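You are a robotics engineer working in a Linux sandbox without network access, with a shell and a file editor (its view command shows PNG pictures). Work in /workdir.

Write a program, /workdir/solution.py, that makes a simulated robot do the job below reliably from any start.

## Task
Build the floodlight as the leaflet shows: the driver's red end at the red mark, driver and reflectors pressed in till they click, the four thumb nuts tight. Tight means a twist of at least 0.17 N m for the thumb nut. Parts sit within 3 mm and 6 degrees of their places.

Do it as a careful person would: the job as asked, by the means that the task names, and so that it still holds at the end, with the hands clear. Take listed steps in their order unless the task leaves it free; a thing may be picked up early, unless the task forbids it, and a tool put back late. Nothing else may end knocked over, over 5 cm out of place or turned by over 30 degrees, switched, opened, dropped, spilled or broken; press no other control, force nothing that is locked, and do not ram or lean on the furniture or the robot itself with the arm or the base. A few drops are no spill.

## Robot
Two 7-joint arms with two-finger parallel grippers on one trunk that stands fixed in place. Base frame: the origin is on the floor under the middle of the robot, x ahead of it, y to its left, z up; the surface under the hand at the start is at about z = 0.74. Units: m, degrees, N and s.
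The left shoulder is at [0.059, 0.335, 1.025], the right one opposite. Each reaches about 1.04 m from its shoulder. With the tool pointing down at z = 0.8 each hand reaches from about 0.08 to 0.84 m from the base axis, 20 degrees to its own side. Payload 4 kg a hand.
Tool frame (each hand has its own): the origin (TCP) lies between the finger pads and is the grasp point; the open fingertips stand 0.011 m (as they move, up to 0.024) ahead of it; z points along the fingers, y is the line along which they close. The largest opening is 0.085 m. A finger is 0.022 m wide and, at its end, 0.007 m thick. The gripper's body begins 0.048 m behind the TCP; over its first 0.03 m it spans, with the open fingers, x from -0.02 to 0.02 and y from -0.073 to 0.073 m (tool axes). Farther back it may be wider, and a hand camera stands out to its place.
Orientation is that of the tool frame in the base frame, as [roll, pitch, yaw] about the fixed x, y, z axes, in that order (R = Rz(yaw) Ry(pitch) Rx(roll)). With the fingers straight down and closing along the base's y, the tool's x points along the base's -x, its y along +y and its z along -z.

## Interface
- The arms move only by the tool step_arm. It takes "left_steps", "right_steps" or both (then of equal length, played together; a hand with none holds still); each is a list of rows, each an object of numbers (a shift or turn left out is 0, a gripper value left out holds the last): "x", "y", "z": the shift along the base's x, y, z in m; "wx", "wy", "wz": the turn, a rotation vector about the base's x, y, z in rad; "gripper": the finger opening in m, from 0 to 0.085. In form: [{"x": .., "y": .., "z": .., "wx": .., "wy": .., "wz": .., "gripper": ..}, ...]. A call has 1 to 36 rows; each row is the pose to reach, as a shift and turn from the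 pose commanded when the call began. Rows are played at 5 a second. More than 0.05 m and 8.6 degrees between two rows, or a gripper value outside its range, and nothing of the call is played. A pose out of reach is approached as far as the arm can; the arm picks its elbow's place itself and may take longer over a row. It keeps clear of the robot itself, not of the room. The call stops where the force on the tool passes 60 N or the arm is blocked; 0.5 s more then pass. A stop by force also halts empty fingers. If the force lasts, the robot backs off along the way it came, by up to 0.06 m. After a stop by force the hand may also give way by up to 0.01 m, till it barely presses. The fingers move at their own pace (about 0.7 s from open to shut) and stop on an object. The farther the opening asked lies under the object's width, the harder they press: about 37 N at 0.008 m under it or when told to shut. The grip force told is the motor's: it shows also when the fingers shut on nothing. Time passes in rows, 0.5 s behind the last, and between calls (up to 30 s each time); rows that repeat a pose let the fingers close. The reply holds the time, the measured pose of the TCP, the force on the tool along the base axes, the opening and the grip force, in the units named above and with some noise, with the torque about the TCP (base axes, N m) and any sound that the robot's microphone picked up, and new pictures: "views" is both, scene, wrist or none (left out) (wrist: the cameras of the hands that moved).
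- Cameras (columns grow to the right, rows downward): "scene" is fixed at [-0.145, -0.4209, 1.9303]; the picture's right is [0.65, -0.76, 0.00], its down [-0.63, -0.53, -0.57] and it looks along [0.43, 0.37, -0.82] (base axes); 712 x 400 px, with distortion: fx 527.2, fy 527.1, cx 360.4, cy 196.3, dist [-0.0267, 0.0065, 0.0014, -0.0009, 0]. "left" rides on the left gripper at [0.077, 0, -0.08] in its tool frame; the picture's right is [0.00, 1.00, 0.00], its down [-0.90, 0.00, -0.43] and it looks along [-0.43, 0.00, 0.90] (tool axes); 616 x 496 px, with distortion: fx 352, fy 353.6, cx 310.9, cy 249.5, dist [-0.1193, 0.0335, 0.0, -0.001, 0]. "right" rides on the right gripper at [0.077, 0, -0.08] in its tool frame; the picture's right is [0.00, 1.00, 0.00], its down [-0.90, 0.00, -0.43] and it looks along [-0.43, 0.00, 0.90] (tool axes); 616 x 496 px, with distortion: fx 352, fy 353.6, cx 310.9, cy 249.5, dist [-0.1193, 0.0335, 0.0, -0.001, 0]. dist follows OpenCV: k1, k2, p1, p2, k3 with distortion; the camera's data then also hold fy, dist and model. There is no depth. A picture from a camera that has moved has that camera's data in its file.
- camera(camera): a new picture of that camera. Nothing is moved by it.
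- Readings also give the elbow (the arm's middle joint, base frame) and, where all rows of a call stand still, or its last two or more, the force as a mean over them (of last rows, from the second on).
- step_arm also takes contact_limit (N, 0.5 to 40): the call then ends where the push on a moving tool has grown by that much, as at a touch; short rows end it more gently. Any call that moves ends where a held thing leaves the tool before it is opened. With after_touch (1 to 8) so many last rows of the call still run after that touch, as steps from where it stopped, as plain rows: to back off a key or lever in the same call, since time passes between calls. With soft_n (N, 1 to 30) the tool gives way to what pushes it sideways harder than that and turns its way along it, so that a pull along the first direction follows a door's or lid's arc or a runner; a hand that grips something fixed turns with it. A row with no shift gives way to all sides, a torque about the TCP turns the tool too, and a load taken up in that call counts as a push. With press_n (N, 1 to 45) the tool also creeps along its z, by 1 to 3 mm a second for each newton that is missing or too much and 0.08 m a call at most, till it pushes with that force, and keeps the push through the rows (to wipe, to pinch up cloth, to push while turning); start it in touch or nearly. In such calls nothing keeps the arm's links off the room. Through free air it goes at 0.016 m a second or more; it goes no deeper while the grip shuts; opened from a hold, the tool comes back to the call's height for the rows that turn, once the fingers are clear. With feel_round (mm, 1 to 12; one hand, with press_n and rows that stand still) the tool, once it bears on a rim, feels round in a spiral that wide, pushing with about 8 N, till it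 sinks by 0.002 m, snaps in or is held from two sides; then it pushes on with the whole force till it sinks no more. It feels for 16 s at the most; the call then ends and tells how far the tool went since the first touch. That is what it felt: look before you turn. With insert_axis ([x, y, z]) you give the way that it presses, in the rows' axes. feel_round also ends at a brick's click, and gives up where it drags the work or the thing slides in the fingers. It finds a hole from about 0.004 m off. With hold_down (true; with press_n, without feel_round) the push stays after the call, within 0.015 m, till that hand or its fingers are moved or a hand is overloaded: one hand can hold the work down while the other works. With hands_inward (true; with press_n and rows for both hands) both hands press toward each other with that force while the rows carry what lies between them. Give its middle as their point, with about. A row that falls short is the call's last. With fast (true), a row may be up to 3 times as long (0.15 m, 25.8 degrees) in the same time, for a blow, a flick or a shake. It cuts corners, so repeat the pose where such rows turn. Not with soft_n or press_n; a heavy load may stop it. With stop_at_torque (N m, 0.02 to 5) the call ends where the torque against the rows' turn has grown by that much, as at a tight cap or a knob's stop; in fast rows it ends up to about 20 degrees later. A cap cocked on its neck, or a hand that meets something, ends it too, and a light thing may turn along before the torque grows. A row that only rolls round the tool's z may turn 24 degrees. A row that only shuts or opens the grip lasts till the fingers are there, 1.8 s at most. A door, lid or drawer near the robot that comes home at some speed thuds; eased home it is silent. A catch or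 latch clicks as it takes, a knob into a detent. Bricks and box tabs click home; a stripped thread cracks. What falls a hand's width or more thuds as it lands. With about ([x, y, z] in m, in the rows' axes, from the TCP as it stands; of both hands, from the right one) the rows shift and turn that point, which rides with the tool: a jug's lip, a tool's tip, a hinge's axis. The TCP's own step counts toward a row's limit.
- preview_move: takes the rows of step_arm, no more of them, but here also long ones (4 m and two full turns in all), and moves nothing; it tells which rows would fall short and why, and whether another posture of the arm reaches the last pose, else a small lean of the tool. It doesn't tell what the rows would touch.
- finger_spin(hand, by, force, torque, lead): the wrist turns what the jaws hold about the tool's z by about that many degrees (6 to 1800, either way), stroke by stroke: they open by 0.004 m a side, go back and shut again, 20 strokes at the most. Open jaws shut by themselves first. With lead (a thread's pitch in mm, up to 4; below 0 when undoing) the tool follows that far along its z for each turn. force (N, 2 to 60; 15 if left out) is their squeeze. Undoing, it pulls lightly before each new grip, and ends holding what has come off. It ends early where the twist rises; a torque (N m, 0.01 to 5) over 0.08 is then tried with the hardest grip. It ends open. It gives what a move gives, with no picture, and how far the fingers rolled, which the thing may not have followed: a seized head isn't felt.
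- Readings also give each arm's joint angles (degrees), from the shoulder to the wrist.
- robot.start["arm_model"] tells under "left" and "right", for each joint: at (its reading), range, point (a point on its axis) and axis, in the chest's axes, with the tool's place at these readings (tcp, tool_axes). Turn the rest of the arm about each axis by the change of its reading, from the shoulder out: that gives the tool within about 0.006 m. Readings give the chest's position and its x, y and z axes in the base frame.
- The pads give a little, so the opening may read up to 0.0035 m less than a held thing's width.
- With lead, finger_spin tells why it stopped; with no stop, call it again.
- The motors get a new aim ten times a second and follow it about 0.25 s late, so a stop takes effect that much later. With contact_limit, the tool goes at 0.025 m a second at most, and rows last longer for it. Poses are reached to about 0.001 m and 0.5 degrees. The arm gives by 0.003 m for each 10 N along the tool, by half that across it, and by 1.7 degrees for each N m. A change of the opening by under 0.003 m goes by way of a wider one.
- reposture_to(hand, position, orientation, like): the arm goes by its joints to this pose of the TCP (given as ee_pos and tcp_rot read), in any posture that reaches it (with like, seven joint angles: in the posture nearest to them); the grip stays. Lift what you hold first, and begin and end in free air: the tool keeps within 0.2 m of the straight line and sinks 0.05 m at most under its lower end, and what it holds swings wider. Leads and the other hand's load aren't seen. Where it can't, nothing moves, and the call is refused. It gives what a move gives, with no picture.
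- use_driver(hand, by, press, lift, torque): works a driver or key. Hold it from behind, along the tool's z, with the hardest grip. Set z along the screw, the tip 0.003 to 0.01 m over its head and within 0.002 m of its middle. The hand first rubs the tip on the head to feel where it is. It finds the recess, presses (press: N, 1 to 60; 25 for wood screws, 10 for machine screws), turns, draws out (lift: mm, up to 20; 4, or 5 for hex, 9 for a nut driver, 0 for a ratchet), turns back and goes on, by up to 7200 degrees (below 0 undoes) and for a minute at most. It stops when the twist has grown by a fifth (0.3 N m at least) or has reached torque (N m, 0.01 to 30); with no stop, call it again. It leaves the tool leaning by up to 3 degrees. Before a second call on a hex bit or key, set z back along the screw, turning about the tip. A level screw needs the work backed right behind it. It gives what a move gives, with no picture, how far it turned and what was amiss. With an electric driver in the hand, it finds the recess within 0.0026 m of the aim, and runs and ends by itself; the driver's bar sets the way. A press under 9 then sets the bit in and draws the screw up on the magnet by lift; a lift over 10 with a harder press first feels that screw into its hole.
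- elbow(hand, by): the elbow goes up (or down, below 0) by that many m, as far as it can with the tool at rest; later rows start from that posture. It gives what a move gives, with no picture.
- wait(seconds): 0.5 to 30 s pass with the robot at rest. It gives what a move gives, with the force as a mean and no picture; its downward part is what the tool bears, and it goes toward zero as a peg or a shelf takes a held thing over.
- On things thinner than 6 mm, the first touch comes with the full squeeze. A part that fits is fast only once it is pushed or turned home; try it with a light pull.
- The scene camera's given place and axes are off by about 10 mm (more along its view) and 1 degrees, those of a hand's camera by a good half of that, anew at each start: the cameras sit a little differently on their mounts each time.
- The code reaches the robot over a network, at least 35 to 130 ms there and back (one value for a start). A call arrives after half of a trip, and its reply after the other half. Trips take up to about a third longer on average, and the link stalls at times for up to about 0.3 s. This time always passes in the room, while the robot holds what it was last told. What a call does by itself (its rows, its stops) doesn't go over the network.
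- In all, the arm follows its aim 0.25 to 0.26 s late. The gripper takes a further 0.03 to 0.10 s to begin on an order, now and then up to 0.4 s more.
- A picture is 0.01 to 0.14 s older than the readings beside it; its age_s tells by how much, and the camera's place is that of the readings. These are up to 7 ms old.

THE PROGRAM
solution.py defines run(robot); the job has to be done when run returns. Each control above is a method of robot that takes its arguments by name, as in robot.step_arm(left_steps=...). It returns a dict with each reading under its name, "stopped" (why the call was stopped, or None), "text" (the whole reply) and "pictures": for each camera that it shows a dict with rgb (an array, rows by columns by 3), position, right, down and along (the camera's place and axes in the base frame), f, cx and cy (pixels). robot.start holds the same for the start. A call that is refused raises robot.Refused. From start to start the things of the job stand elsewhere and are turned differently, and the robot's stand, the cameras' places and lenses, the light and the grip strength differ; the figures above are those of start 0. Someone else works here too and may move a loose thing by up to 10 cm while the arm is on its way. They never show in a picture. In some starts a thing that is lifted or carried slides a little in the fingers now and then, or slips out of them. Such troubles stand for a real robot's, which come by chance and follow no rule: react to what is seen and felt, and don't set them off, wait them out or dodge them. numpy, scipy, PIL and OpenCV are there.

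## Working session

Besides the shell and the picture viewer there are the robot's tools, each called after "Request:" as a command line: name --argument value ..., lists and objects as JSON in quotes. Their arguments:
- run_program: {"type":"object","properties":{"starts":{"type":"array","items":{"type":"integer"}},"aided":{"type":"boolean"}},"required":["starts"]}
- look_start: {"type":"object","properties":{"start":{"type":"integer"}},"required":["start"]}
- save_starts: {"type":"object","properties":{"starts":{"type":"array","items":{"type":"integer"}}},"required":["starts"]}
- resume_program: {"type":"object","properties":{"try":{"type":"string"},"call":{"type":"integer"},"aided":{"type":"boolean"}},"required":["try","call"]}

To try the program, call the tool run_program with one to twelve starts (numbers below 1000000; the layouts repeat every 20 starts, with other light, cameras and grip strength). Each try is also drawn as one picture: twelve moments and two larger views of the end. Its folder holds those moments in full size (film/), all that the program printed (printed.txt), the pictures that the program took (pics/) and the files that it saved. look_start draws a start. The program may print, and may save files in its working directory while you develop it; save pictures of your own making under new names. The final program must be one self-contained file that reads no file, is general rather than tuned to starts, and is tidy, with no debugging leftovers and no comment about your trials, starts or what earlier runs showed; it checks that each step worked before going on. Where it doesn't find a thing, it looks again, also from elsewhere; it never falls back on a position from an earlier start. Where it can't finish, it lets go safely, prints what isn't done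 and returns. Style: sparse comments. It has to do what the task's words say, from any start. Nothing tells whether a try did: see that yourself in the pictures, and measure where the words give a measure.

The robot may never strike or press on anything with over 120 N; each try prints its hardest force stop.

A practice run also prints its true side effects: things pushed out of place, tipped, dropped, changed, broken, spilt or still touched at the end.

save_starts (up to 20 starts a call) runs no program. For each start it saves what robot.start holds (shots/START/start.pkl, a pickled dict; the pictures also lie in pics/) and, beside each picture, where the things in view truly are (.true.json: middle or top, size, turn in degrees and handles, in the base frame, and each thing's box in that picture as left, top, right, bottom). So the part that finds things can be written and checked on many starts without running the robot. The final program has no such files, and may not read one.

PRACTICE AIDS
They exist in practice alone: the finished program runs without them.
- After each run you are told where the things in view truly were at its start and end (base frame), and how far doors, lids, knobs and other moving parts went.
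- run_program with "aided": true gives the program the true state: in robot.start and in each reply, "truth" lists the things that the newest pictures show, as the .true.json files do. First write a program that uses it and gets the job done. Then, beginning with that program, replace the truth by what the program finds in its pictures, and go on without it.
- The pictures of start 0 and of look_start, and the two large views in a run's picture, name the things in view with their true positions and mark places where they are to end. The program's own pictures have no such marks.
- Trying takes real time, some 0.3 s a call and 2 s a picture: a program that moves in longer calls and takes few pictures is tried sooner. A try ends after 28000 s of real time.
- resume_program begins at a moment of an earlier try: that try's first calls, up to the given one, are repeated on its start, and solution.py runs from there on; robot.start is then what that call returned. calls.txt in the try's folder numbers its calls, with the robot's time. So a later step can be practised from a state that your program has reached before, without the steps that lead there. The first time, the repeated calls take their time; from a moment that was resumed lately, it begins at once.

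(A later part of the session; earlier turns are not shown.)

```bash
cd /workdir && cat src/g_job.py
```

```text
# ---------------------------------------------------------------- the job

class Step:
    """One picture of the leaflet: the part, its seats in the housing and how it is held.

    width: what the fingers close on. tips: the fingertips' height over the part's underside.
    spare: the room beside each open finger. entry: how far over its seat the part meets its guides.
    """

    def __init__(self, shape, seats, width, tips, spare, entry, holds=((0, 0, 0),), ways=(0, 180)):
        self.shape, self.ways, self.clicks = shape, ways, shape in (DRIVER, CUP)
        self.width, self.entry, self.opening = width * MM, entry * MM, (width + 2 * spare) * MM
        self.seats = [at(*np.array(seat) * MM) for seat in seats]
        self.holds = [at(x * MM, y * MM, tips * MM + fingertip(self.width), yaw) @ DOWN for x, y, yaw in holds]


STEPS = [
    Step(DRIVER, [(0, CRADLE_Y, FLOOR + 0.3)], 26, 7, 6, 11, ((0, 0, 0), (0, 0, 180)), ways=(0,)),
    Step(MODULE, [(x, y, FLOOR + 0.3) for x, y in PADS], 40, 1.5, 6, 11),
    Step(CUP, [(x, y, FLOOR + 8.3) for x, y in PADS], 42, 11.5, 6, 4),
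    Step(SEAL, [(0, 0, RIM)], 18, -2, 5, 18, ((0, 61, 0), (0, 61, 180))),
    Step(COVER, [(0, 0, RIM + 5)], 14, 22, 8, 13),
    Step(NUT, [(x, y, RIM + 11) for x, y in STUDS], 25, 4, 6, 8, ways=range(0, 360, 30))]
TIGHT, RUN_UP_TORQUE, FINAL_TORQUE = 0.17, 0.22, 0.3  # N m


def raised(T, height):
    return at(z=height) @ T


class Bench:
    """What is known of the things, and how the arms get about among them."""

    def __init__(self, robot):
        self.robot = robot
        self.left, self.right = self.arms = [Arm(robot, 'left'), Arm(robot, 'right')]
        self.arm = self.housing = self.ground = self.held = self.in_hand = None
        self.loose, self.built = [], []
        self.origins = {}  # where the large parts lay, to put them back there

    def things(self):
        return [self.housing, *self.loose]

    # ---- looking

    def overview(self, attempt):
        """Shots of the whole bench, from other places with each attempt."""
        shift, turn = ((0, 0), (0.07, -35), (-0.07, 35))[attempt % 3]
        shots = []
        for arm in sorted(self.arms, key=lambda a: a is not self.arm):
            self.use(arm)
            arm.move(raised(arm.pose, max(0, TABLE + 0.3 - arm.pose[2, 3])), OPEN)
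            for x, y in ((0.35, 0.2), (0.35, 0), (0.35, -0.2), (0.55, -0.2), (0.55, 0), (0.55, 0.2)):
                view = at(x, 0.07 + arm.sign * (0.23 + y + shift), TABLE + 0.33, arm.sign * (90 + turn)) @ DOWN
                arm.swing(arm.drawn_in(view, 0.025))
                shots.append(arm.shoot())
        return shots

    def survey(self):
        for arm in self.arms:
            arm.move(raised(arm.pose, max(0, TABLE + 0.32 - arm.pose[2, 3])), OPEN)
        shots = []
        for attempt in range(3):
            shots += self.overview(attempt)
            groups = [find(shots, HOUSING, 1), find(shots, MODULE, 3)]
            if all(groups):
                break
        else:
            raise Trouble('the housing or the LED modules are not to be seen')
        self.housing = groups[0][0]
        self.take_stock(shots)
        for arm in (self.right, self.left):
            anchors = min(groups, key=lambda group: abs(group[0].pose[1, 3] - arm.shoulder[1]))
            calibrate(arm, [s for s in shots if s.arm is arm] + self.circle(arm, anchors), anchors)
        self.take_stock(shots)

    def circle(self, arm, things):
        """Shots of the things from all sides."""
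        self.use(arm)
        middle, shots = np.r_[np.mean([t.pose[:2, 3] for t in things], 0), TABLE + 0.025], []
        for wind, lean, distance in ((15, 15, 0.22), (100, -20, 0.22), (190, 0, 0.2), (280, 12, 0.22), (130, 0, 0.17)):
            shots += self.shoot_from(arm.viewpoint(middle, distance + d, wind + w, lean * k)
                                     for k in (1, 0) for d in (0, 0.04) for w in (0, 30, -15))
        return shots

    def shoot_from(self, views):
        """A shot from the first of the views that the hand can safely take, if there is one."""
        for view in views:
            if self.arm.margin(view) > 0.012 and self.clearance(view, self.arm.gap) > 0.012:
                self.travel(view)
                return [self.arm.shoot()]
        return []

    def take_stock(self, shots):
        self.loose = []
        for step in STEPS:
            count = len(step.seats) - sum(t.shape is step.shape for t in self.built)
            if count:
                self.loose += find(shots, step.shape, count, self.things() + self.built)
        self.ground = Ground(shots, self.things())
        LOG('stock', [(t.shape.name[:3], *(t.pose[:3, 3] * 1000).round().astype(int).tolist()) for t in self.things()])

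    def look_again(self, attempt):
        shots, before = self.overview(attempt), self.housing.pose
        seen = find(shots, self.housing.shape, 1, near=before, radius=0.13)
        if seen and apart(seen[0].pose, before) > 0.002:
            self.housing.pose = at(*seen[0].pose[:2, 3], before[2, 3], yaw_of(before) + wrap(yaw_of(seen[0].pose) - yaw_of(before), 180))
        if not self.track_housing(shots):
            raise Trouble('the housing is not to be seen')
        self.take_stock(shots)

    def track_housing(self, shots, hints=()):
        """Updates where the housing stands; tells whether the shots showed it."""
        before, freedom, reaches = self.housing.pose, (2, 2, 0.15, 0.03, 0.03, 1), (2, 1.5, 1, 0.7)
        share, points = best_fit(shots, self.housing, [before, *hints], freedom, reaches, self.things())
        if share < 0.55:
            guesses = [at(x, y) @ before for x, y in itertools.product((0, -0.003, 0.003), repeat=2)]
            share, points = best_fit(shots, self.housing, guesses, freedom, reaches, self.things())
        LOG('  housing', round(share, 2), points, twist(inv(before) @ self.housing.pose) * 1000)
        matched = share > 0.4 and points > 50
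        if not matched:
            self.housing.pose = before
        for thing in self.built:
            thing.pose = self.housing.pose @ thing.seat
        return matched

    def track_held(self, shot):
        """Updates how the held part sits in the fingers."""
        share, self.held.pose = fit_in_fingers(shot, self.held.shape, self.in_hand)
        LOG('  held', shot.n, round(share, 2), twist(inv(shot.tool @ self.in_hand) @ self.held.pose) * 1000, TRUE(shot, self.held))
        if share < 0.4:
            raise Trouble(f'the {self.held.shape.name} is not seen in the fingers')
        self.in_hand = inv(shot.tool) @ self.held.pose

    def sits(self, thing, seat, height=2.2 * MM):
        off = inv(self.housing.pose @ seat) @ thing.pose
        turn = wrap(yaw_of(off), 360 / thing.shape.turns) if thing.shape.turns else 0
        return (norm(off[:2, 3]) < 2.5 * MM and -0.004 < off[2, 3] < height and abs(turn) < 5
                and tilt_of(off) < min(6, 0.2 / thing.shape.radius))

    # ---- moving

    def use(self, arm):
        """Makes this the working arm, with the other out of the way."""
        self.arm = self.left if arm is self.right else self.right
        if apart(self.arm.pose, self.arm.rest) > 0.02:
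            self.travel(self.arm.rest)
            if abs(self.arm.joints[2]) > 40:
                self.arm.swing(self.arm.rest)
        self.arm = arm

    def clearance(self, tool, gap, ignore=()):
        points = apply(tool, hand_points(gap))
        if self.held:
            points = np.vstack([points, apply(tool @ self.in_hand, hull_points(self.held.shape))])
        nearest = [distance_to(t, points).min() for t in self.things() if t is not self.held and t not in ignore]
        return min(nearest + [self.ground.clearance(points)])

    def aloft(self, tool):
        """The tool pose lifted, if need be, till the hand and its load clear the work."""
        points = [(0, 0, 0.024)] + (list(apply(self.in_hand, hull_points(self.held.shape))) if self.held else [])
        top = max(apply(t.pose, t.shape.bulk)[..., 2].max(initial=0) for t in self.things() if t is not self.held)
        return raised(tool, max(0, top + 0.014 - apply(tool, points)[:, 2].min()))

    def travel(self, goal, gripper=None):
        """Rises clear, then goes to the goal by a way with enough room."""
        arm = self.arm
        if self.ground is None:
            return arm.move(goal, gripper)
        start, end = self.aloft(arm.pose), self.aloft(goal)
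        best = None
        for shift in (None, at(-0.08), at(-0.15, 0, 0.04), at(-0.1, 0, 0.12)):
            detour = [] if shift is None else [shift @ T for T in (start, end) if arm.margin(shift @ T) > 0.03]
            poses = arm.path([start, *detour, end, goal], 0.03)
            room = min(min(self.clearance(T, arm.gap, self.things()), arm.margin(T) + 0.01)
                       for T in poses if T[2, 3] > min(start[2, 3], end[2, 3]) - MM)
            if best is None or room > best[0] + 0.003:
                best = room, poses
            if room > 0.015:
                break
        LOG('  tight way', round(best[0], 3)) if best[0] < 0.008 else None
        arm.follow(best[1], gripper)

    # ---- choosing

    def strain(self, arm, tool, gap, ignore):
        """How awkward a working pose is; infinite if out of reach."""
        margin = min(arm.margin(tool), arm.margin(raised(tool, 0.08)))
        if margin < 0.006:
            return np.inf
        room, wind = self.clearance(tool, gap, ignore), arm.wind(tool)
        return (2 * max(0, 1 - margin / 0.05) + max(0, abs(wind - 165) - 135) / 15
                + abs(wind - 120) / 400 + 3 * max(0, 1 - room / 0.012) ** 2)

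    def pick_option(self, arm, step, thing, hold):
        return min((self.strain(arm, thing.pose @ at(yaw=turn) @ hold, step.opening, [thing]), turn)
                   for turn in np.arange(0, 360, 360 / (thing.shape.turns or 24)))

    def place_option(self, arm, step, seat, hold):
        return min((self.strain(arm, self.housing.pose @ seat @ at(yaw=way) @ hold, step.opening, [self.housing]), way)
                   for way in step.ways)

    def choose(self, step, seat, things, arms):
        """The easiest (cost, arm, thing, turn, hold) to pick one of the things and, if given, reach the seat."""
        options = []
        for arm, hold in itertools.product(arms, step.holds):
            placing = 0 if seat is None else self.place_option(arm, step, seat, hold)[0]
            for thing in things:
                picking, turn = self.pick_option(arm, step, thing, hold)
                options.append((picking + placing, arm, thing, turn, hold))
        return min(options, key=lambda option: option[0])


class Builder(Bench):
    """Works through the leaflet."""

    # ---- picking and setting down

    def fetch(self, step, seat, things):
        """Grips one of the things with a hand that can take it to the seat."""
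        things = [t for t in things if beside(self.housing, t.pose[:3, 3]) < 0] or things
        cost, arm, thing, _, _ = self.choose(step, seat, things, self.arms)
        LOG(step.shape.name, arm.side, round(cost, 2), CALLS(self))
        if cost > 4:
            easier, helper, nearer, _, _ = self.choose(step, None, things, self.arms)
            if easier == np.inf:
                raise Trouble(f'the {step.shape.name} is out of reach')
            if easier < cost - 4 and (cost == np.inf or step.shape.radius < 0.06):
                LOG('  relay by', helper.side, round(easier, 2))
                self.pick(helper, step, None, nearer)
                if not self.lift(0.02):
                    raise Trouble(f'the {step.shape.name} does not come free')
                self.set_down(step, seat)
                _, arm, thing, _, _ = self.choose(step, seat, [nearer], self.arms)
        self.pick(arm, step, seat, thing)

    def plan_grip(self, step, seat, thing):
        cost, _, _, turn, hold = self.choose(step, seat, [thing], [self.arm])
        if cost == np.inf:
            raise Trouble(f'the {self.arm.side} hand does not reach the {thing.shape.name}')
        thing.pose = thing.pose @ at(yaw=turn)
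        LOG('  grasp cost', round(cost, 2), 'wind', round(self.arm.wind(thing.pose @ hold)), 'room', round(self.clearance(thing.pose @ hold, step.opening, [thing]), 3))
        return hold

    def look_closely(self, thing, over):
        """Measures the thing from the given tool pose and from beside it."""
        shots = [self.arm.shoot()]
        shots += self.shoot_from(raised(over, 0.02) @ at(x, y) for x, y in ((-0.06, 0), (0, 0.06), (0, -0.06), (0.04, 0)))
        others = [t for t in self.things() + self.built if t is not thing]
        guesses = [thing.pose] + [T for seen in find(shots[-1:], thing.shape, 1, others, thing.pose) for T in leanings(seen.pose, 12)]
        share, points = best_fit(shots, thing, guesses, (4, 4, 4, 8, 8, 4), (2, 1.5, 1, 1, 0.7), others)
        LOG('  seen', round(share, 2), points, thing.pose[:3, 3] * 1000, round(yaw_of(thing.pose), 1), 'tilt', round(tilt_of(thing.pose), 1), TRUE(shots[-1], thing))
        if share < 0.5 or points < 30:
            raise Trouble(f'the {thing.shape.name} is no longer where it was')
        if tilt_of(thing.pose) < 0.06 / thing.shape.radius:
            thing.pose = level(thing.pose)

    def pick(self, arm, step, seat, thing):
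        self.use(arm)
        hold = self.plan_grip(step, seat, thing)
        over = raised(self.aloft(level(thing.pose) @ hold), 0.25 * thing.shape.radius)
        self.travel(over, step.opening)
        self.look_closely(thing, over)
        hold = self.plan_grip(step, seat, thing)
        grasp = thing.pose @ hold
        before = grasp @ at(z=-(thing.shape.size[2] + fingertip(step.opening) - hold[2, 3] + 0.005))
        self.travel(before)
        arm.settle(before, 0.6 * MM)
        share, seen = fit_in_fingers(arm.shoot(), thing.shape, inv(arm.pose) @ thing.pose)
        LOG('  before', round(share, 2), twist(inv(thing.pose) @ seen) * 1000)
        if share < 0.4 or apart(seen, thing.pose) > 0.004:
            raise Trouble(f'the {thing.shape.name} is no longer between the fingers')
        if arm.feel(grasp, 5, 2 * MM):
            if norm(arm.pose[:3, 3] - grasp[:3, 3]) > 0.003:
                raise Trouble(f'the fingers met something beside the {thing.shape.name}')
            grasp = arm.pose @ at(z=-MM - fingertip(step.width) + fingertip(step.opening))
        arm.settle(grasp, 0.4 * MM)
        if thing.shape in (SEAL, COVER):
            self.origins.setdefault(thing.shape, thing.pose)
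        self.held, self.in_hand = thing, inv(arm.pose) @ thing.pose
        arm.grip(step.width - 0.012)
        LOG('  gap', arm.gap, arm.squeeze, arm.force)
        if not -0.005 < arm.gap - step.width < 0.003:
            self.held = None
            raise Trouble(f'the fingers did not close on the {thing.shape.name}')

    def lift(self, height):
        """Draws the held part up with a light pull; tells whether it came."""
        return not self.arm.feel(self.arm.pose @ at(z=-height), 7, 1.5 * MM)

    def set_down(self, step, seat):
        """Puts the held part on the nearest free spot from which a hand can take it to the seat."""
        arm, thing = self.arm, self.held
        spots = self.ground.free_spots(thing.shape.radius, [t for t in self.things() if t is not thing])
        options = [(3, self.origins[thing.shape])] if thing.shape in self.origins else []
        for spot in sorted(spots, key=lambda p: norm(p - arm.pose[:3, 3])):
            if arm.margin(at(*spot) @ step.holds[0]) < 0.02:
                continue
            for wind in (120, 60, 180) if thing.shape.turns else (120,):
                yaw = yaw_of(arm.facing(*spot, wind) @ self.in_hand)
                there = Thing(thing.shape, at(*spot[:2], TABLE + 0.006, yaw))
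                cost = self.strain(arm, there.pose @ inv(self.in_hand), step.opening, ())
                options.append((cost + self.choose(step, seat, [there], self.arms)[0], there.pose))
            if min(cost for cost, _ in options) < 1.5 or sum(cost < np.inf for cost, _ in options) > 30:
                break
        cost, thing.pose = min(options, key=lambda option: option[0], default=(np.inf, thing.pose))
        if cost == np.inf:
            raise Trouble(f'there is no free spot for the {thing.shape.name}')
        goal = thing.pose @ inv(self.in_hand)
        LOG('  set down', round(cost, 2), thing.pose[:3, 3] * 1000)
        self.travel(raised(goal, 0.025))
        if not arm.feel(raised(goal, -0.02), 4, 2 * MM):
            raise Trouble(f'the {thing.shape.name} did not reach the table')
        thing.pose = arm.pose @ self.in_hand
        self.let_go()

    def let_go(self):
        arm = self.arm
        if arm.squeeze > 5:
            arm.grip(arm.gap + 0.009)
        self.held = None
        arm.move(arm.pose @ at(z=-0.02), step=0.006)
        arm.move(self.aloft(raised(arm.pose, 0.04)), step=0.015)

    # ---- fitting

    def line_up(self, step, seat, aside):
        """Brings the held part just over its seat and lowers it till it touches."""
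        arm = self.arm
        self.track_held(arm.shoot())
        self.travel(self.aloft(raised(self.housing.pose @ seat @ inv(self.in_hand), 0.05)))
        for height in (0.012, 0.003, 0.003):
            shot = arm.shoot()
            self.track_held(shot)
            if not self.track_housing([shot]) and height > 0.01:
                raise Trouble('the housing is no longer where it was')
            goal = self.housing.pose @ seat @ inv(self.in_hand) @ at(aside)
            arm.settle(raised(goal, step.entry + height), 0.08 * height)
        arm.feel(raised(goal, -0.002), 4)

    def press_home(self, step, seat, clicks):
        """Presses the held part in, feeling round if it catches; tells whether it went home."""
        arm, force = self.arm, 13 if step.clicks else 5
        for more, options in ((0, {}), (5, {'feel_round': 3})):
            arm.press(force + more, **options)
            shot = arm.shoot()
            self.track_held(shot)
            dragged = self.held.pose @ inv(seat)
            self.track_housing([shot], [at(*dragged[:2, 3], self.housing.pose[2, 3], yaw_of(dragged))] if options else [])
            LOG('  pressed', more, twist(inv(self.housing.pose @ seat) @ self.held.pose) * 1000, arm.force, arm.clicks - clicks)
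            home = arm.clicks > clicks if step.clicks else self.sits(self.held, seat, 0.003)
            if home:
                break
        arm.press(1)
        return home

    def start_thread(self):
        """Turns the held nut a little on its stud; a light pull tells whether the thread took."""
        self.arm.press(3)
        self.arm.turn(30, 4, press_n=3)
        self.arm.press(1)
        took = self.arm.feel(raised(self.arm.pose, 0.006), 4, 0.5 * MM)
        LOG('  thread', took)
        return took

    def tighten(self, step, seat):
        """Runs the held nut down its stud, then gives it a firm last turn."""
        arm, nut, self.held = self.arm, self.held, None
        reached = 0
        for _ in range(9):
            turned = arm.spin(1800, RUN_UP_TORQUE)
            shot = arm.shoot()
            self.track_housing([shot])
            home = self.housing.pose @ seat
            home = home @ at(yaw=yaw_of(arm.pose) - yaw_of(home))
            share, _ = best_fit([shot], nut, [raised(home, h * MM) for h in (0, 3, 6)], (0.5, 2, 3, 1, 1, 1), (2, 1.5, 1, 0.7))
            LOG('  spun', turned, round(share, 2), twist(inv(home) @ nut.pose) * 1000, twist(inv(home @ step.holds[0]) @ arm.pose) * 1000, TRUE(shot, nut))
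            if share < 0.4:
                raise Trouble('the thumb nut is not on its stud')
            arm.settle(raised(home @ step.holds[0], MM), 0.3 * MM)
            if turned is not None:
                if turned < 6 and reached >= TIGHT:
                    return
                reached = arm.turn_firmly(FINAL_TORQUE)
                if reached >= RUN_UP_TORQUE:
                    return
        raise Trouble('the thumb nut does not get tight')

    def install(self, step, seat, things):
        self.fetch(step, seat, things)
        thing, clicks = self.held, self.arm.clicks
        for aside in (0, -2.5 * MM, 2.5 * MM, None) if step.shape is NUT else (0, 0, 0, None):
            if not self.lift(0.02):
                if self.sits(thing, seat, step.entry + 0.003):
                    break
                raise Trouble(f'the {thing.shape.name} does not come free')
            if aside is None:
                raise Trouble(f'the {thing.shape.name} does not go into its seat')
            way = seat @ at(yaw=self.place_option(self.arm, step, seat, inv(self.in_hand))[1])
            self.line_up(step, way, aside)
            if self.start_thread() if step.shape is NUT else self.press_home(step, way, clicks):
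                break
        if step.shape is NUT:
            self.tighten(step, seat)
        self.let_go()
        return thing

    def inspect(self, thing, seat):
        """Looks whether the part that was just let go sits where it should."""
        shots, here = [self.arm.shoot()], self.arm.pose
        for x, y in ((-0.05, 0), (0, 0.05), (0, -0.05), (None, None)):
            self.track_housing(shots)
            share, points = best_fit(shots, thing, [self.housing.pose @ seat], (2, 2, 2, 2, 2, 2), (2, 1.5, 1, 0.7), self.things())
            LOG('  seated', round(share, 2), points, twist(inv(self.housing.pose @ seat) @ thing.pose) * 1000, TRUE(shots[-1], thing))
            if share > 0.55 and points > 25 and self.sits(thing, seat):
                return
            if x is not None:
                shots += self.shoot_from([raised(here, 0.02) @ at(x, y)])
        raise Trouble(f'the {thing.shape.name} is not seen in its seat')

    def free_hand(self, step, seat):
        """After a mishap: sets down what the hand still holds and takes it clear."""
        self.arm.wait()
        if self.held and self.arm.squeeze > 5 and self.lift(0.025):
            return self.set_down(step, seat)
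        self.let_go()

    def fit(self, step, seat):
        """Builds one part in; after each mishap it looks the bench over and starts afresh."""
        installed = False
        for attempt in range(7):
            try:
                if attempt:
                    self.free_hand(step, seat)
                    self.look_again(attempt - 1)
                things = [t for t in self.loose if t.shape is step.shape]
                if not things:
                    raise Trouble(f'no {step.shape.name} is to be seen')
                thing = next((t for t in things if installed and self.sits(t, seat)), None)
                if not thing:
                    installed = False
                    thing, installed = self.install(step, seat, things), True
                    self.inspect(thing, seat)
                break
            except (Trouble, self.robot.Refused) as trouble:
                print(f'Looking again: {trouble}.')
        else:
            raise Trouble(f'the {step.shape.name} could not be fitted')
        thing.seat = level(inv(self.housing.pose) @ thing.pose)
        thing.seat[2, 3] = seat[2, 3]
        self.loose.remove(thing)
        self.built.append(thing)
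        self.housing.shape = joined(self.housing.shape, thing.shape, thing.seat)

    def open_seats(self):
        return [(step, seat) for step in STEPS for seat in step.seats
                if not any(t.shape is step.shape and apart(t.seat, seat) < 0.01 for t in self.built)]

    def build(self):
        self.survey()
        for step, seat in self.open_seats():
            if step.shape is CUP:
                module = min((t for t in self.built if t.shape is MODULE), key=lambda t: apart(t.seat, seat))
                seat = at(*module.seat[:2, 3], seat[2, 3])
            self.fit(step, seat)

    def withdraw(self):
        """Lowers what is still held onto whatever is under it and takes the hand away."""
        if self.held:
            self.arm.feel(raised(self.arm.pose, TABLE - self.arm.pose[2, 3]), 3, 2 * MM)
        if self.arm and self.ground:
            self.let_go()
            self.travel(self.arm.rest, OPEN)


def run(robot):
    builder = Builder(robot)
    for stage in (builder.build, builder.withdraw):
        try:
            stage()
        except (Trouble, robot.Refused) as trouble:
            print(f'Stopped: {trouble}.')
    missing = [step.shape.name for step, _ in builder.open_seats()]
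    print('Not done: ' + ', '.join(missing) + '.' if missing else 'The floodlight is built.')
```

```bash
cd /workdir && cat tmp/x_drop.py; for d in runs/018_*; do echo == $d; grep -E 'dropped|FALLEN|lean|KEYS|Looking|Stopped' $d/log.txt | cut -c1-220; tail -1 $d/log.txt | cut -c1-900; done
```

```text
def run(robot):
    r = _Counted(robot)
    b = Builder(r)
    b.survey()
    rng = np.random.default_rng(int(b.housing.pose[0, 3] * 1e6))
    CALLS(b)
    order = [t for t in b.loose if t.shape in (DRIVER, MODULE, CUP, NUT)]
    order.sort(key=lambda t: apart(t.pose, b.housing.pose))
    inside = rng.choice([t for t in order if t.shape is not NUT])
    for thing in order:
        step = next(s for s in STEPS if s.shape is thing.shape)
        seat = step.seats[rng.integers(len(step.seats))]
        try:
            b.fetch(step, seat, [thing]); b.lift(0.02)
            arm = b.arm
            goal = b.aloft(raised(b.housing.pose @ seat @ at(yaw=b.place_option(arm, step, seat, inv(b.in_hand))[1]) @ inv(b.in_hand), 0.05))
            poses = arm.path([b.aloft(arm.pose), goal], 0.03)
            out = [k for k, T in enumerate(poses) if beside(b.housing, T[:3, 3]) > 0.04] or [0]
            k = len(poses) - 1 if thing is inside else min(rng.choice(out), 30)
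            if k > 3: arm.play(poses[:k - 3])
            part = (poses + poses[-1:] * 4)[max(0, k - 3):k + 4]
            o = arm.pose
            rows = [dict(zip(('x', 'y', 'z', 'wx', 'wy', 'wz'), np.r_[T[:3, 3] - o[:3, 3], rotvec(T @ inv(o))].tolist())) for T in part]
            rows[-4]['gripper'] = step.width + 0.012
            arm.read(r.step_arm(**{arm.side + '_steps': rows}))
            b.held = None; b.loose.remove(thing)
        except (Trouble, r.Refused) as e:
            LOG('skip', e); b.let_go()
    LOG('dropped', CALLS(b), _N[0])
    shots = b.overview(0)
    T = {}
    for s in shots:
        for t in s.truth:
            if t['name'] in ('thumb nut', 'led module', 'reflector cup', 'led driver'): T[(t['name'], *np.round(t['centre'][:2], 2))] = t
    for t in T.values():
        LOG('FALLEN', t['name'], t['centre'], t['yaw'], t['tilt'], t['foot_top_z'], _N[0] + 1)
        if t['tilt'] > 12:
            p = np.array(t['centre'])
            b.use(min(b.arms, key=lambda a: abs(a.shoulder[1] - p[1])))
            for wind, lean in ((120, 20), (120, -15), (210, 0)):
                b.shoot_from(b.arm.viewpoint(p, d, wind + w, lean) for d in (0.18, 0.22) for w in (0, 30, -30))
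    b.use(b.left)
    b.travel(at(0.52, 0.15, 0.97, 180) @ DOWN, 0.03)
    b.left.move(at(0.56, 0.1, 0.94, 180) @ pose(rotvec=(0, np.radians(60), 0)) @ DOWN)
    LOG('lean', b.left.pose.tolist(), b.left.joints, _N[0] + 1)
    b.right.move(at(0.45, -0.15, 0.98, 90) @ pose(rotvec=(0, -np.radians(55), 0)) @ DOWN)
    b.right.shoot()
    LOG(r.finger_spin(hand='left', by=20, torque=0.1, lead=1))
== runs/018_start16
dropped call 201 55
FALLEN led module [0.423, -0.026, 0.754] -92.0 7 [0.746, 0.762] 68
FALLEN led module [0.435, -0.129, 0.759] -87.0 0 [0.754, 0.765] 68
FALLEN led module [0.41, -0.058, 0.764] -97.0 14 [0.754, 0.775] 68
FALLEN led driver [0.535, -0.084, 0.76] 112.0 4 [0.746, 0.774] 71
FALLEN reflector cup [0.501, 0.185, 0.749] -31.0 0 [0.74, 0.759] 71
FALLEN reflector cup [0.341, -0.171, 0.762] -117.0 62 [0.732, 0.793] 71
FALLEN reflector cup [0.354, 0.198, 0.767] 74.0 0 [0.758, 0.777] 74
FALLEN thumb nut [0.387, -0.07, 0.755] -88.0 14 [0.744, 0.767] 74
FALLEN thumb nut [0.252, -0.095, 0.754] -46.0 0 [0.746, 0.762] 77
FALLEN thumb nut [0.285, -0.153, 0.754] 91.0 0 [0.746, 0.762] 77
FALLEN thumb nut [0.363, -0.222, 0.754] 36.0 0 [0.746, 0.762] 77
lean [[0.4984847027959326, 0.005003656367048798, 0.8668840548201425, 0.5595], [0.0017400469342434, -0.9999871031567468, 0.004771347487372814, 0.1008], [0.8668967489356031, -0.0008700247922448807, -0.4984869805137778, 0.9
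{'stopped': 'the jaws are shut, and hold nothing', 'text': 't: 515.1\nleft_ee_pos: [0.5596, 0.1008, 0.9408]\nleft_tcp_rot: [-179.9, -60.0, 0.2]\nleft_ft_force: [-0.1, -0.4, 0.9]\nleft_mean force: [0.07, 0.07, 0.1]\nleft_moment: [-0.02, -0.03, -0.01]\nleft_finger_gap: 0.0001\nleft_gripper_force: 35.5\nleft_joint angles: [90.9, 49.9, 70.7, 129.9, 10.3, -20.5, -62.6]\nleft_elbow: [0.0677, 0.0027, 1.2921]\nright_ee_pos: [0.4499, -0.1491, 0.98]\nright_tcp_rot: [179.7, 55.3, -90.2]\nright_ft_force: [0.6, -0.5, 0.3]\nright_mean force: [-0.11, 0.14, -0.14]\nright_moment: [-0.02, -0.02, 0.01]\nright_finger_gap: 0.085\nright_gripper_force: 0.0\nright_joint angles: [-9.3, 27.6, 2.0, 112.5, -59.5, 71.1, -41.7]\nright_elbow: [0.25, -0.3681, 1.4016]\nchest position: [-0.0, -0.0, 1.0248]\nchest axes: [[1.0, 0.0, 0.0], [0.0, 1.0, 0.0], [0.0, 0.0, 1.0]]\nfingers rolled: 0.0\nstrokes: 0\nstopped: the jaws
== runs/018_start17
  !! 127 stopped in row 2 (left hand): the held thing left the tool; the commanded pose is now the measured one ['stopped in row 2 (left hand): the held thing left the tool; the commanded pose is now the measured one']
== runs/018_start18
dropped call 219 55
FALLEN led module [0.487, 0.154, 0.771] 13.0 23 [0.758, 0.784] 68
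FALLEN led module [0.496, -0.056, 0.76] -90.0 28 [0.746, 0.775] 71
FALLEN led module [0.494, -0.022, 0.756] -90.0 14 [0.746, 0.767] 74
FALLEN led driver [0.575, -0.085, 0.758] 52.0 0 [0.746, 0.77] 77
FALLEN reflector cup [0.45, 0.035, 0.758] -76.0 10 [0.744, 0.771] 77
FALLEN reflector cup [0.345, 0.188, 0.749] 15.0 0 [0.74, 0.759] 77
FALLEN reflector cup [0.465, 0.065, 0.756] 125.0 62 [0.726, 0.786] 77
FALLEN thumb nut [0.34, 0.15, 0.748] 98.0 0 [0.74, 0.756] 80
FALLEN thumb nut [0.321, -0.061, 0.754] -170.0 0 [0.746, 0.762] 80
FALLEN thumb nut [0.463, 0.004, 0.754] -160.0 0 [0.746, 0.762] 80
FALLEN thumb nut [0.381, 0.079, 0.748] 66.0 0 [0.74, 0.756] 80
lean [[0.4999725846827563, -0.005937411508602898, 0.8660208783339011, 0.5572], [-0.005235892058122946, -0.9999789464360069, -0.0038330300141219574, 0.1005], [0.8660254037844385, -0.002617981915709994, -0.4999931461237137
{'stopped': 'the jaws are shut, and hold nothing', 'text': 't: 537.0\nleft_ee_pos: [0.5573, 0.1008, 0.9405]\nleft_tcp_rot: [-179.7, -59.9, -0.6]\nleft_ft_force: [-0.4, 0.9, 0.2]\nleft_mean force: [-0.06, -0.06, -0.19]\nleft_moment: [0.01, -0.03, 0.02]\nleft_finger_gap: 0.0\nleft_gripper_force: 31.3\nleft_joint angles: [88.8, 46.1, 65.6, 130.4, -2.5, -21.0, -47.6]\nleft_elbow: [0.0754, 0.0249, 1.3133]\nright_ee_pos: [0.4503, -0.151, 0.9812]\nright_tcp_rot: [-179.5, 55.0, -89.3]\nright_ft_force: [-0.1, 0.7, 0.0]\nright_mean force: [0.05, -0.07, 0.24]\nright_moment: [-0.01, 0.01, -0.05]\nright_finger_gap: 0.0851\nright_gripper_force: 0.1\nright_joint angles: [-8.6, 27.4, 3.2, 112.3, -59.4, 71.7, -41.3]\nright_elbow: [0.2496, -0.3662, 1.399]\nchest position: [-0.0, 0.0, 1.0249]\nchest axes: [[1.0, 0.0, 0.0], [0.0, 1.0, 0.0], [0.0, 0.0, 1.0]]\nfingers rolled: 0.0\nstrokes: 0\nstopped: the jaw
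== runs/018_start19
dropped call 210 55
FALLEN led module [0.436, 0.072, 0.752] -113.0 14 [0.74, 0.763] 68
FALLEN led module [0.418, 0.007, 0.751] -110.0 0 [0.746, 0.757] 71
FALLEN led module [0.448, -0.123, 0.759] -93.0 0 [0.754, 0.765] 71
FALLEN led driver [0.386, 0.211, 0.777] 10.0 0 [0.765, 0.789] 71
FALLEN reflector cup [0.388, -0.116, 0.755] -174.0 0 [0.746, 0.765] 71
FALLEN reflector cup [0.343, -0.102, 0.755] -54.0 0 [0.746, 0.765] 71
FALLEN reflector cup [0.277, -0.017, 0.755] -89.0 0 [0.746, 0.765] 71
FALLEN thumb nut [0.356, 0.015, 0.754] 66.0 0 [0.746, 0.762] 71
FALLEN thumb nut [0.329, -0.029, 0.754] -45.0 0 [0.746, 0.762] 71
FALLEN thumb nut [0.303, -0.073, 0.754] 95.0 0 [0.746, 0.762] 71
FALLEN thumb nut [0.273, -0.118, 0.754] -70.0 0 [0.746, 0.762] 71
lean [[0.5030076883889636, 0.003964409224440751, 0.864272844003034, 0.5594], [0.0035117131824923074, -0.9999906001506045, 0.0025431242513653217, 0.0981], [0.8642748019537047, 0.001755867288590388, -0.503016882060582, 0.9
{'stopped': 'the jaws are shut, and hold nothing', 'text': 't: 534.5\nleft_ee_pos: [0.5594, 0.0982, 0.9406]\nleft_tcp_rot: [179.9, -59.8, 0.4]\nleft_ft_force: [0.6, -0.2, 0.3]\nleft_mean force: [-0.11, 0.0, 0.16]\nleft_moment: [-0.02, 0.0, 0.0]\nleft_finger_gap: 0.0001\nleft_gripper_force: 27.3\nleft_joint angles: [90.7, 49.1, 69.7, 129.5, 8.4, -19.8, -60.5]\nleft_elbow: [0.0643, 0.0076, 1.2978]\nright_ee_pos: [0.4517, -0.1513, 0.9786]\nright_tcp_rot: [-179.7, 55.0, -89.9]\nright_ft_force: [-0.1, -0.6, 0.4]\nright_mean force: [-0.04, 0.21, 0.1]\nright_moment: [0.02, 0.01, 0.01]\nright_finger_gap: 0.0852\nright_gripper_force: 0.2\nright_joint angles: [14.9, 30.9, 36.5, 113.4, -67.4, 85.8, -33.8]\nright_elbow: [0.2734, -0.2774, 1.3855]\nchest position: [0.0001, -0.0001, 1.025]\nchest axes: [[1.0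, 0.0, 0.0], [0.0, 1.0, 0.0], [0.0, 0.0, 1.0]]\nfingers rolled: 0.0\nstrokes: 0\nstopped: the ja
== runs/018_start20
dropped call 216 55
FALLEN led module [0.429, 0.003, 0.757] -79.0 10 [0.748, 0.766] 68
FALLEN led module [0.424, -0.055, 0.755] -74.0 12 [0.746, 0.765] 68
FALLEN led module [0.443, -0.167, 0.759] -88.0 0 [0.754, 0.765] 68
FALLEN led driver [0.362, 0.18, 0.774] 4.0 24 [0.758, 0.79] 68
FALLEN reflector cup [0.365, -0.016, 0.755] 89.0 0 [0.746, 0.765] 71
FALLEN reflector cup [0.357, -0.282, 0.749] 164.0 0 [0.74, 0.759] 71
FALLEN reflector cup [0.52, 0.1, 0.749] 148.0 180 [0.74, 0.759] 71
FALLEN thumb nut [0.334, 0.058, 0.748] -55.0 0 [0.74, 0.756] 74
FALLEN thumb nut [0.32, -0.018, 0.754] -164.0 0 [0.746, 0.762] 74
FALLEN thumb nut [0.301, 0.082, 0.752] 44.0 90 [0.738, 0.766] 74
FALLEN thumb nut [0.364, -0.015, 0.759] 37.0 90 [0.741, 0.776] 77
lean [[0.5029923657274014, -8.726442568569772e-05, 0.8642908494279413, 0.5601], [0.005267516287277598, -0.9999811130735845, -0.0031665072679940044, 0.1002], [0.8642748019537048, 0.006145395108127985, -0.5029824060808186,
{'stopped': 'the jaws are shut, and hold nothing', 'text': 't: 578.0\nleft_ee_pos: [0.5598, 0.1005, 0.9397]\nleft_tcp_rot: [179.5, -60.1, 0.5]\nleft_ft_force: [-0.3, -0.2, -0.6]\nleft_mean force: [0.03, 0.11, 0.23]\nleft_moment: [0.0, 0.01, 0.0]\nleft_finger_gap: 0.0\nleft_gripper_force: 21.2\nleft_joint angles: [94.6, 62.0, 84.0, 130.2, 41.4, -28.5, -99.2]\nleft_elbow: [0.0415, -0.0428, 1.2166]\nright_ee_pos: [0.451, -0.1494, 0.9793]\nright_tcp_rot: [-179.9, 55.1, -90.0]\nright_ft_force: [0.5, 1.0, -0.4]\nright_mean force: [0.1, -0.14, 0.15]\nright_moment: [0.02, 0.0, 0.01]\nright_finger_gap: 0.0846\nright_gripper_force: 0.1\nright_joint angles: [-9.3, 27.6, 2.0, 112.6, -59.7, 70.8, -41.5]\nright_elbow: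 [0.2518, -0.366, 1.3972]\nchest position: [0.0002, -0.0001, 1.0248]\nchest axes: [[1.0, 0.0, 0.0], [0.0, 1.0, 0.0], [0.0, 0.0, 1.0]]\nfingers rolled: 0.0\nstrokes: 0\nstopped: the jaws a
== runs/018_start21
dropped call 219 55
FALLEN led module [0.445, -0.038, 0.759] -91.0 0 [0.754, 0.765] 68
FALLEN led module [0.449, -0.08, 0.751] -93.0 0 [0.746, 0.757] 68
FALLEN led module [0.496, 0.212, 0.767] 59.0 162 [0.755, 0.778] 68
FALLEN led driver [0.518, 0.017, 0.752] -169.0 0 [0.74, 0.764] 71
FALLEN reflector cup [0.327, 0.243, 0.749] 10.0 0 [0.74, 0.759] 71
FALLEN reflector cup [0.251, 0.137, 0.756] -42.0 62 [0.726, 0.787] 71
FALLEN reflector cup [0.462, -0.286, 0.749] 151.0 0 [0.74, 0.759] 74
FALLEN thumb nut [0.978, 0.233, 0.013] -128.0 90 [-0.004, 0.029] 74
FALLEN thumb nut [0.262, 0.067, 0.753] 85.0 90 [0.735, 0.77] 74
FALLEN thumb nut [0.369, -0.079, 0.754] 158.0 180 [0.746, 0.762] 77
FALLEN thumb nut [0.342, -0.172, 0.759] -141.0 90 [0.745, 0.772] 80
lean [[0.49999314612371376, 0.0038330300141222987, 0.8660208783339012, 0.5608], [-0.002617981915709879, -0.999978946436007, 0.0059374115086032265, 0.1001], [0.8660254037844386, -0.005235892058123011, -0.49997258468275646
{'stopped': 'the jaws are shut, and hold nothing', 'text': 't: 586.4\nleft_ee_pos: [0.5608, 0.1003, 0.9416]\nleft_tcp_rot: [-179.3, -60.0, -0.4]\nleft_ft_force: [0.3, 0.1, 0.6]\nleft_mean force: [-0.05, -0.1, -0.21]\nleft_moment: [0.02, -0.02, -0.01]\nleft_finger_gap: 0.0003\nleft_gripper_force: 20.6\nleft_joint angles: [94.8, 62.0, 84.5, 129.6, 43.6, -27.7, -100.9]\nleft_elbow: [0.0381, -0.0444, 1.2172]\nright_ee_pos: [0.448, -0.15, 0.9808]\nright_tcp_rot: [-179.9, 54.9, -89.6]\nright_ft_force: [0.0, -0.6, -0.6]\nright_mean force: [-0.17, -0.16, 0.11]\nright_moment: [0.0, 0.0, 0.0]\nright_finger_gap: 0.0848\nright_gripper_force: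 0.0\nright_joint angles: [-9.4, 27.3, 2.0, 112.5, -59.1, 71.1, -41.7]\nright_elbow: [0.2517, -0.3651, 1.3993]\nchest position: [-0.0, -0.0001, 1.0249]\nchest axes: [[1.0, 0.0, 0.0], [0.0, 1.0, 0.0], [0.0, 0.0, 1.0]]\nfingers rolled: 0.0\nstrokes: 0\nstopped: the
```

```bash
cd /workdir && cat tmp/dev.py tmp/s.sh tmp/v1.py tmp/ed.py tmp/calls.py
```

```text
import glob,pickle,types,sys
for _f in sorted(glob.glob('/workdir/src/[a-y]_*.py')): exec(compile(open(_f).read(),_f,'exec'))
class FakeArm:
    def __init__(s,side='left',err=None):
        s.side=side; s.gap=.085; s.mount=np.eye(4); s.mount[:3]=np.c_[[0,1,0],[-.9026,0,-.4305],[-.4305,0,.9026],[.077,0,-.08]]
        s.mount_error=np.eye(4) if err is None else pose(err[:3]*1e-3,err[3:6]*1e-3); s.held=None
def shot(f,arm):
    d=pickle.load(open(f,'rb')); arm.gap=d['read'][arm.side+'_finger_gap']; return Shot(d,arm)
def files(r): return sorted(glob.glob(f'/workdir/runs/{r:03d}_*/v*pkl'))
def bgr(s): return s.rgb.clip(0,255).astype(np.uint8)[:,:,::-1].copy()
def sheet(ims,cols,name='/workdir/tmp/a.png'):
    ims=list(ims)
    while len(ims)%cols: ims.append(ims[0]*0)
    cv2.imwrite(name,np.vstack([np.hstack(ims[k:k+cols]) for k in range(0,len(ims),cols)]))
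np.set_printoptions(suppress=True,linewidth=170,precision=2)
def overlay(s,things,others=(),zoom=1,crop=None):
    im=cv2.resize(bgr(s),None,fx=zoom,fy=zoom,interpolation=cv2.INTER_CUBIC); allp=[]
    for t in things:
        l,uv,n,e=visible_edges(s,t,others)
        if len(uv)<1: continue
        m,st=find_edges(s,uv,n,e,2.0); allp.append(uv)
        for p,a,b in zip(uv,m,st): cv2.circle(im,tuple((((p+.5)*zoom-.5)*16).round().astype(int)),12,(0,255,0) if b>2.5 and abs(a)<1 else (255,0,255),-1,cv2.LINE_AA,4)
    if crop:
        c=(np.vstack(allp).mean(0) if allp else np.array([308,248]))*zoom
        im=cv2.getRectSubPix(im,crop,tuple(c.round()))
    return im
def load_run(d,sel=None):
    arms={}; S=[]
    for i,f in enumerate(sorted(glob.glob(f'/workdir/runs/{d}/v*pkl'))):
        if sel is not None and i+1 not in sel: continue
        e=pickle.load(open(f,'rb')); e['rgb']=cv2.imdecode(e['rgb'],1); a=arms.setdefault(e['side'],FakeArm(e['side'])); a.mount=e['mount']; a.mount_error=e['err']; a.gap=e['read'][a.side+'_finger_gap']
        s=Shot(e,a); s.truth=e['truth']; s.n=i+1; S.append(s)
    return S,arms
NAMES={'floodlight housing':HOUSING,'led module':MODULE,'seal frame':SEAL,'glazed cover':COVER,'led driver':DRIVER,'reflector cup':CUP,'thumb nut':NUT}
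def true_things(start):
    T={}
    import json
    for c in ('scene','left','right'):
        for t in json.load(open(f'/workdir/shots/{start%20}/pics/000_{c}.true.json'))['things']:
            if t['name'] in NAMES:
                th=Thing(NAMES[t['name']],at(*t['centre'],t['yaw'])@at(0,-.014*(t['name']=='floodlight housing'),-t['size'][2]/2)); th.tilt=t['tilt']; T[tuple(t['centre'])]=th
    return list(T.values())
#!/bin/bash
# summary of runs
for d in /workdir/runs/$1_*; do echo "== $(basename $d)"; grep -v -E "cand|stage" $d/log.txt | awk '
/^(driver|LED|reflector|seal|cover|thumb)/ {cur=$0; shown=0; next}
function show(){ if(!shown&&cur){print "["cur"]"; shown=1}; print substr($0,1,190)}
/^  held/ {if($3<0.62) show(); next}
/^  (seen|before|seated)/ {if($2<0.68) show(); next}
/^  housing/ {if($2<0.52) show(); next}
/^  grasp cost/ {if($3>1.5) show(); next}
/^  pressed/ {if($2==5) show(); next}
/^  thread True/ {next}
/^  spun/ {if($3<0.55) show(); next}
/heard: snap/ {next}
/twist at the wrist/ {next}
/^(init|fine|stock|  gap)/ {next}
/twists/ {tw=tw" "$(NF-3)$(NF-2)$(NF-1)NF-2; sq=$NF; next}
{show()}
END {print "twists" tw, "grip", sq}'; done
import sys; sys.path.insert(0,'/workdir/tmp')
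import pickle, cv2, numpy as np, glob
d=sys.argv[1]; crop=eval(sys.argv[2]); z=float(sys.argv[3]); cols=int(sys.argv[4]); ims=[]
for n in sys.argv[5:]:
    p=pickle.load(open(glob.glob(f'{d}/v{int(n):03d}_*.pkl')[0],'rb'))
    im=cv2.imdecode(p['rgb'],1)[:,:,::-1]
    if crop: im=im[crop[1]:crop[3],crop[0]:crop[2]]
    im=cv2.resize(np.ascontiguousarray(im),None,fx=z,fy=z,interpolation=cv2.INTER_CUBIC if z>1 else cv2.INTER_AREA)
    cv2.putText(im,n,(4,16),0,0.6,(0,0,255),2); ims.append(im)
while len(ims)%cols: ims.append(ims[0]*0)
cv2.imwrite('/workdir/tmp/a.png',np.vstack([np.hstack(ims[i:i+cols]) for i in range(0,len(ims),cols)]))
def sub(f,a,b):
    f='/workdir/src/'+f
    s=open(f).read(); assert s.count(a)==1,(f,a,s.count(a)); open(f,'w').write(s.replace(a,b))
def between(f,a,b,new):
    f='/workdir/src/'+f
    s=open(f).read(); i=s.index(a); j=s.index(b,i+1); open(f,'w').write(s[:i]+new+s[j:])
import re,ast,numpy as np
def calls(d):
    out=[]
    for l in open(f'/workdir/runs/{d}/calls_full.txt'):
        m=re.match(r'(\d+) ([\d.]+) (\w+) (\w+) (\{.*?\}) (\[.*?\]) (\[.*?\]) (\[.*?\]) (\[.*?\]) (\S+) (\S+) (\[.*?\]) (.*)',l)
        if not m: continue
        g=m.groups(); e=ast.literal_eval
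        try: kw=e(g[4])
        except Exception: kw={}
        out.append(dict(n=int(g[0]),t=float(g[1]),k=g[2],side=g[3],kw=kw,pos=np.array(e(g[5])),rot=np.array(e(g[6])),f=np.array(e(g[7])),m=np.array(e(g[8])),gap=float(g[9]),sq=float(g[10]),j=np.array(e(g[11])),rest=g[12]))
    return out
def show(d,a,b):
    np.set_printoptions(suppress=True,linewidth=200)
    for c in calls(d):
        if a<=c['n']<=b: print(c['n'],c['t'],c['k'][:6],c['side'][0],{k[-5:]:v for k,v in c['kw'].items() if k!='hand'},(c['pos']*1000).round(1),c['rot'],c['f'],c['m'][2],round(c['gap']*1000,1),c['sq'],c['rest'][:50].replace('None []',''))
if __name__=='__main__':
    import sys; show(sys.argv[1],int(sys.argv[2]),int(sys.argv[3]))
```

```bash
cd /workdir && tail -1 runs/018_start16/log.txt | cut -c850-3000; echo; tail -8 runs/018_start17/calls_full.txt | cut -c1-420; tail -20 runs/018_start17/log.txt | cut -c1-200; ls runs/018_start17 | tail -5; cat runs/018_start17/printed.txt | tail -30
```

```text
nfingers rolled: 0.0\nstrokes: 0\nstopped: the jaws are shut, and hold nothing', 't': 515.1, 'left_ee_pos': [0.5596, 0.1008, 0.9408], 'left_tcp_rot': [-179.9, -60.0, 0.2], 'left_ft_force': [-0.1, -0.4, 0.9], 'left_mean force': [0.07, 0.07, 0.1], 'left_moment': [-0.02, -0.03, -0.01], 'left_finger_gap': 0.0001, 'left_gripper_force': 35.5, 'left_joint angles': [90.9, 49.9, 70.7, 129.9, 10.3, -20.5, -62.6], 'left_elbow': [0.0677, 0.0027, 1.2921], 'right_ee_pos': [0.4499, -0.1491, 0.98], 'right_tcp_rot': [179.7, 55.3, -90.2], 'right_ft_force': [0.6, -0.5, 0.3], 'right_mean force': [-0.11, 0.14, -0.14], 'right_moment': [-0.02, -0.02, 0.01], 'right_finger_gap': 0.085, 'right_gripper_force': 0.0, 'right_joint angles': [-9.3, 27.6, 2.0, 112.5, -59.5, 71.1, -41.7], 'right_elbow': [0.25, -0.3681, 1.4016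], 'chest position': [-0.0, -0.0, 1.0248], 'chest axes': [[1.0, 0.0, 0.0], [0.0, 1.0, 0.0], [0.0, 0.0, 1.0]], 'fingers rolled': 0.0, 'strokes': 0, 'truth': [{'name': 'floodlight housing', 'centre': [0.369, 0.154, 0.772], 'size': [0.206, 0.168, 0.064], 'yaw': -109.0, 'tilt': 0, 'foot_top_z': [0.74, 0.803]}, {'name': 'led module', 'centre': [0.423, -0.026, 0.754], 'size': [0.04, 0.04, 0.011], 'yaw': -92.0, 'tilt': 7, 'foot_top_z': [0.746, 0.762]}, {'name': 'led module', 'centre': [0.435, -0.129, 0.759], 'size': [0.04, 0.04, 0.011], 'yaw': -87.0, 'tilt': 0, 'foot_top_z': [0.754, 0.765]}, {'name': 'led module', 'centre': [0.41, -0.058, 0.764], 'size': [0.04, 0.04, 0.011], 'yaw': -97.0, 'tilt': 14, 'foot_top_z': [0.754, 0.775]}, {'name': 'seal frame', 'centre': [0.317, 0.433, 0.76], 'size': [0.19, 0.14, 0.005], 'yaw': -88.0, 'tilt': 0, 'foot_top_z': [0.758, 0.763]}, {'name': 'glazed cover', 'centre': [0.481, 0.437, 0.778], 'size': [0.19, 0.14, 0.041], 'yaw': -88.0, 'tilt': 0, 'foot_top_z': [0.758, 0.799]}, {'name': 'led driver', 'centre': [0.535, -0.084, 0.76], 'size': [0.096, 0.026, 0.024], 'yaw': 112.0, 'tilt': 4, 'foot_top_z': [0.746, 0.774]}, {'name': 'reflector cup', 'centre': [0.501, 0.185, 0.749], 'size': [0.042, 0.042, 0.019], 'yaw': -31.0, 'tilt': 0, 'foot_top_z': [0.74, 0.759]}, {'name': 'reflector cup', 'centre': [0.341,

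120 236.2 step_arm left {'left_steps': 3} [0.5727, 0.019, 0.7764] [-178.9, -1.3, -47.9] [-0.8, 0.2, -0.4] [0.03, 0.0, -0.01] 0.0373 0.1 [40.1, 54.3, 17.1, 73.4, -16.6, 53.1, 27.7] None []
121 237.5 step_arm left {'left_steps': 3} [0.5714, 0.0193, 0.7763] [-178.9, -1.3, -47.9] [-0.3, -0.2, -0.5] [0.02, 0.03, 0.02] 0.0373 0.0 [40.2, 54.2, 17.1, 73.7, -16.6, 53.0, 27.7] None []
122 238.7 step_arm left {'left_steps': 3} [0.5723, 0.0181, 0.7762] [-179.3, -0.9, -48.4] [-0.2, -0.4, -0.5] [-0.01, 0.0, 0.0] 0.0373 0.1 [39.9, 54.6, 16.8, 72.7, -16.5, 53.9, 28.1] None []
123 239.9 step_arm left {'left_steps': 3} [0.5719, 0.0173, 0.7762] [-178.9, -1.3, -47.9] [-0.2, -0.3, 0.2] [0.0, -0.04, -0.03] 0.0373 0.0 [40.3, 54.3, 17.1, 73.4, -16.5, 53.1, 27.5] None []
124 241.1 step_arm left {'left_steps': 3} [0.5724, 0.0186, 0.775] [-179.2, -1.4, -48.3] [0.0, 0.7, -0.5] [0.0, -0.01, 0.0] 0.0373 0.1 [39.8, 54.3, 16.7, 73.6, -16.6, 52.8, 28.2] None []
125 242.5 step_arm left {'left_steps': 3} [0.5724, 0.0186, 0.7751] [-179.2, -1.4, -48.3] [-0.7, 0.0, 0.1] [-0.01, -0.01, 0.01] 0.0262 35.0 [39.8, 54.3, 16.7, 73.6, -16.6, 52.8, 28.2] None []
126 247.9 step_arm left {'left_steps': 24, 'contact_limit': 7} [0.5709, 0.0187, 0.7962] [-179.2, -1.5, -48.3] [0.0, 0.0, -0.6] [0.01, -0.01, -0.01] 0.0144 0.0 [40.6, 52.5, 18.1, 73.3, -17.1, 55.1, 28.5] None []
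127 248.9 step_arm left {'left_steps': 8} [0.5705, 0.0192, 0.7966] [-179.2, -1.4, -48.3] [-0.3, 0.0, 0.9] [0.01, -0.03, 0.01] 0.0144 0.0 [40.6, 52.4, 18.0, 73.4, -17.0, 55.1, 28.5] stopped in row 2 (left hand): the held thing left the tool; the commanded pose is now the measured one ['stopped in row 2 (left hand): the held thing left the tool; the commanded pose is now the measured one']
thumb nut left 0.01 call 96
  grasp cost 0.01 wind 121 room 0.021
   cand thumb nut 1.26 33 [338.2  47.6 746.4] 0.97 74 1.0 True
  seen 0.95 144 [337.7  46.8 746.9] 75.0 tilt 3.7 ('true err', array([ 0. , -0.8,  0.8]), -66.0, 0, [0.746, 0.762])
  grasp cost 0.01 wind 121 room 0.021
     stage 0.79 [ 0.7  0.1 -0.  -0.1  0.5 -0. ]
  before 0.79 [ 0.6 -0.3 -0.3  0.9  1.2 -1. ]
  gap 0.0249 35.1 [ 0.4 -0.1 -0.5]
  !! 110 None ['heard: thud']
driver left 0.28 call 110
  grasp cost 0.28 wind 163 room 0.017
  !! 111 None ['heard: thud']
   cand driver 1.19 36 [572.6  18.4 744.3] 0.8 138 1.0 True
  seen 0.8 276 [572.9  18.8 745.2] -48.1 tilt 1.6 ('true err', array([-0.4,  0.8, -0.8]), -48.0, 0, [0.746, 0.77])
  grasp cost 0.28 wind 163 room 0.017
     stage 0.81 [-0.2 -0.4  0.5  0.7 21.7 -0.8]
  before 0.81 [ 0.3 -0.1  0.4 -1.3 22.  -0.5]
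  gap 0.0262 35.0 [-0.7  0.   0.1]
skip the left hand lost its part
  !! 127 stopped in row 2 (left hand): the held thing left the tool; the commanded pose is now the measured one ['stopped in row 2 (left hand): the held thing left the tool; the commanded pose is now 
v033_left.pkl
v034_left.pkl
v035_left.pkl
v036_left.pkl
v037_left.pkl
                                  ~~~~~~^^^^^^
  File "solution.py", line 1098, in lift
    return not self.arm.feel(self.arm.pose @ at(z=-height), 7, 1.5 * MM)
               ~~~~~~~~~~~~~^^^^^^^^^^^^^^^^^^^^^^^^^^^^^^^^^^^^^^^^^^^^
  File "solution.py", line 682, in feel
    return self.play(poses + poses[-1:], contact_limit=limit)
           ~~~~~~~~~^^^^^^^^^^^^^^^^^^^^^^^^^^^^^^^^^^^^^^^^^
  File "solution.py", line 645, in play
    raise Trouble(f'the {self.side} hand lost its part')
<run_path>.Trouble: the left hand lost its part

During handling of the above exception, another exception occurred:

Traceback (most recent call last):
  File "solution.py", line 1390, in run
    LOG('skip', e); b.let_go()
                    ~~~~~~~~^^
  File "solution.py", line 1131, in let_go
    arm.move(arm.pose @ at(z=-0.02), step=0.006)
    ~~~~~~~~^^^^^^^^^^^^^^^^^^^^^^^^^^^^^^^^^^^^
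  File "solution.py", line 658, in move
    self.follow(self.path([goal], step), gripper)
    ~~~~~~~~~~~^^^^^^^^^^^^^^^^^^^^^^^^^^^^^^^^^^
  File "solution.py", line 655, in follow
    raise Trouble(f'the {self.side} arm was stopped on its way')
<run_path>.Trouble: the left arm was stopped on its way
```

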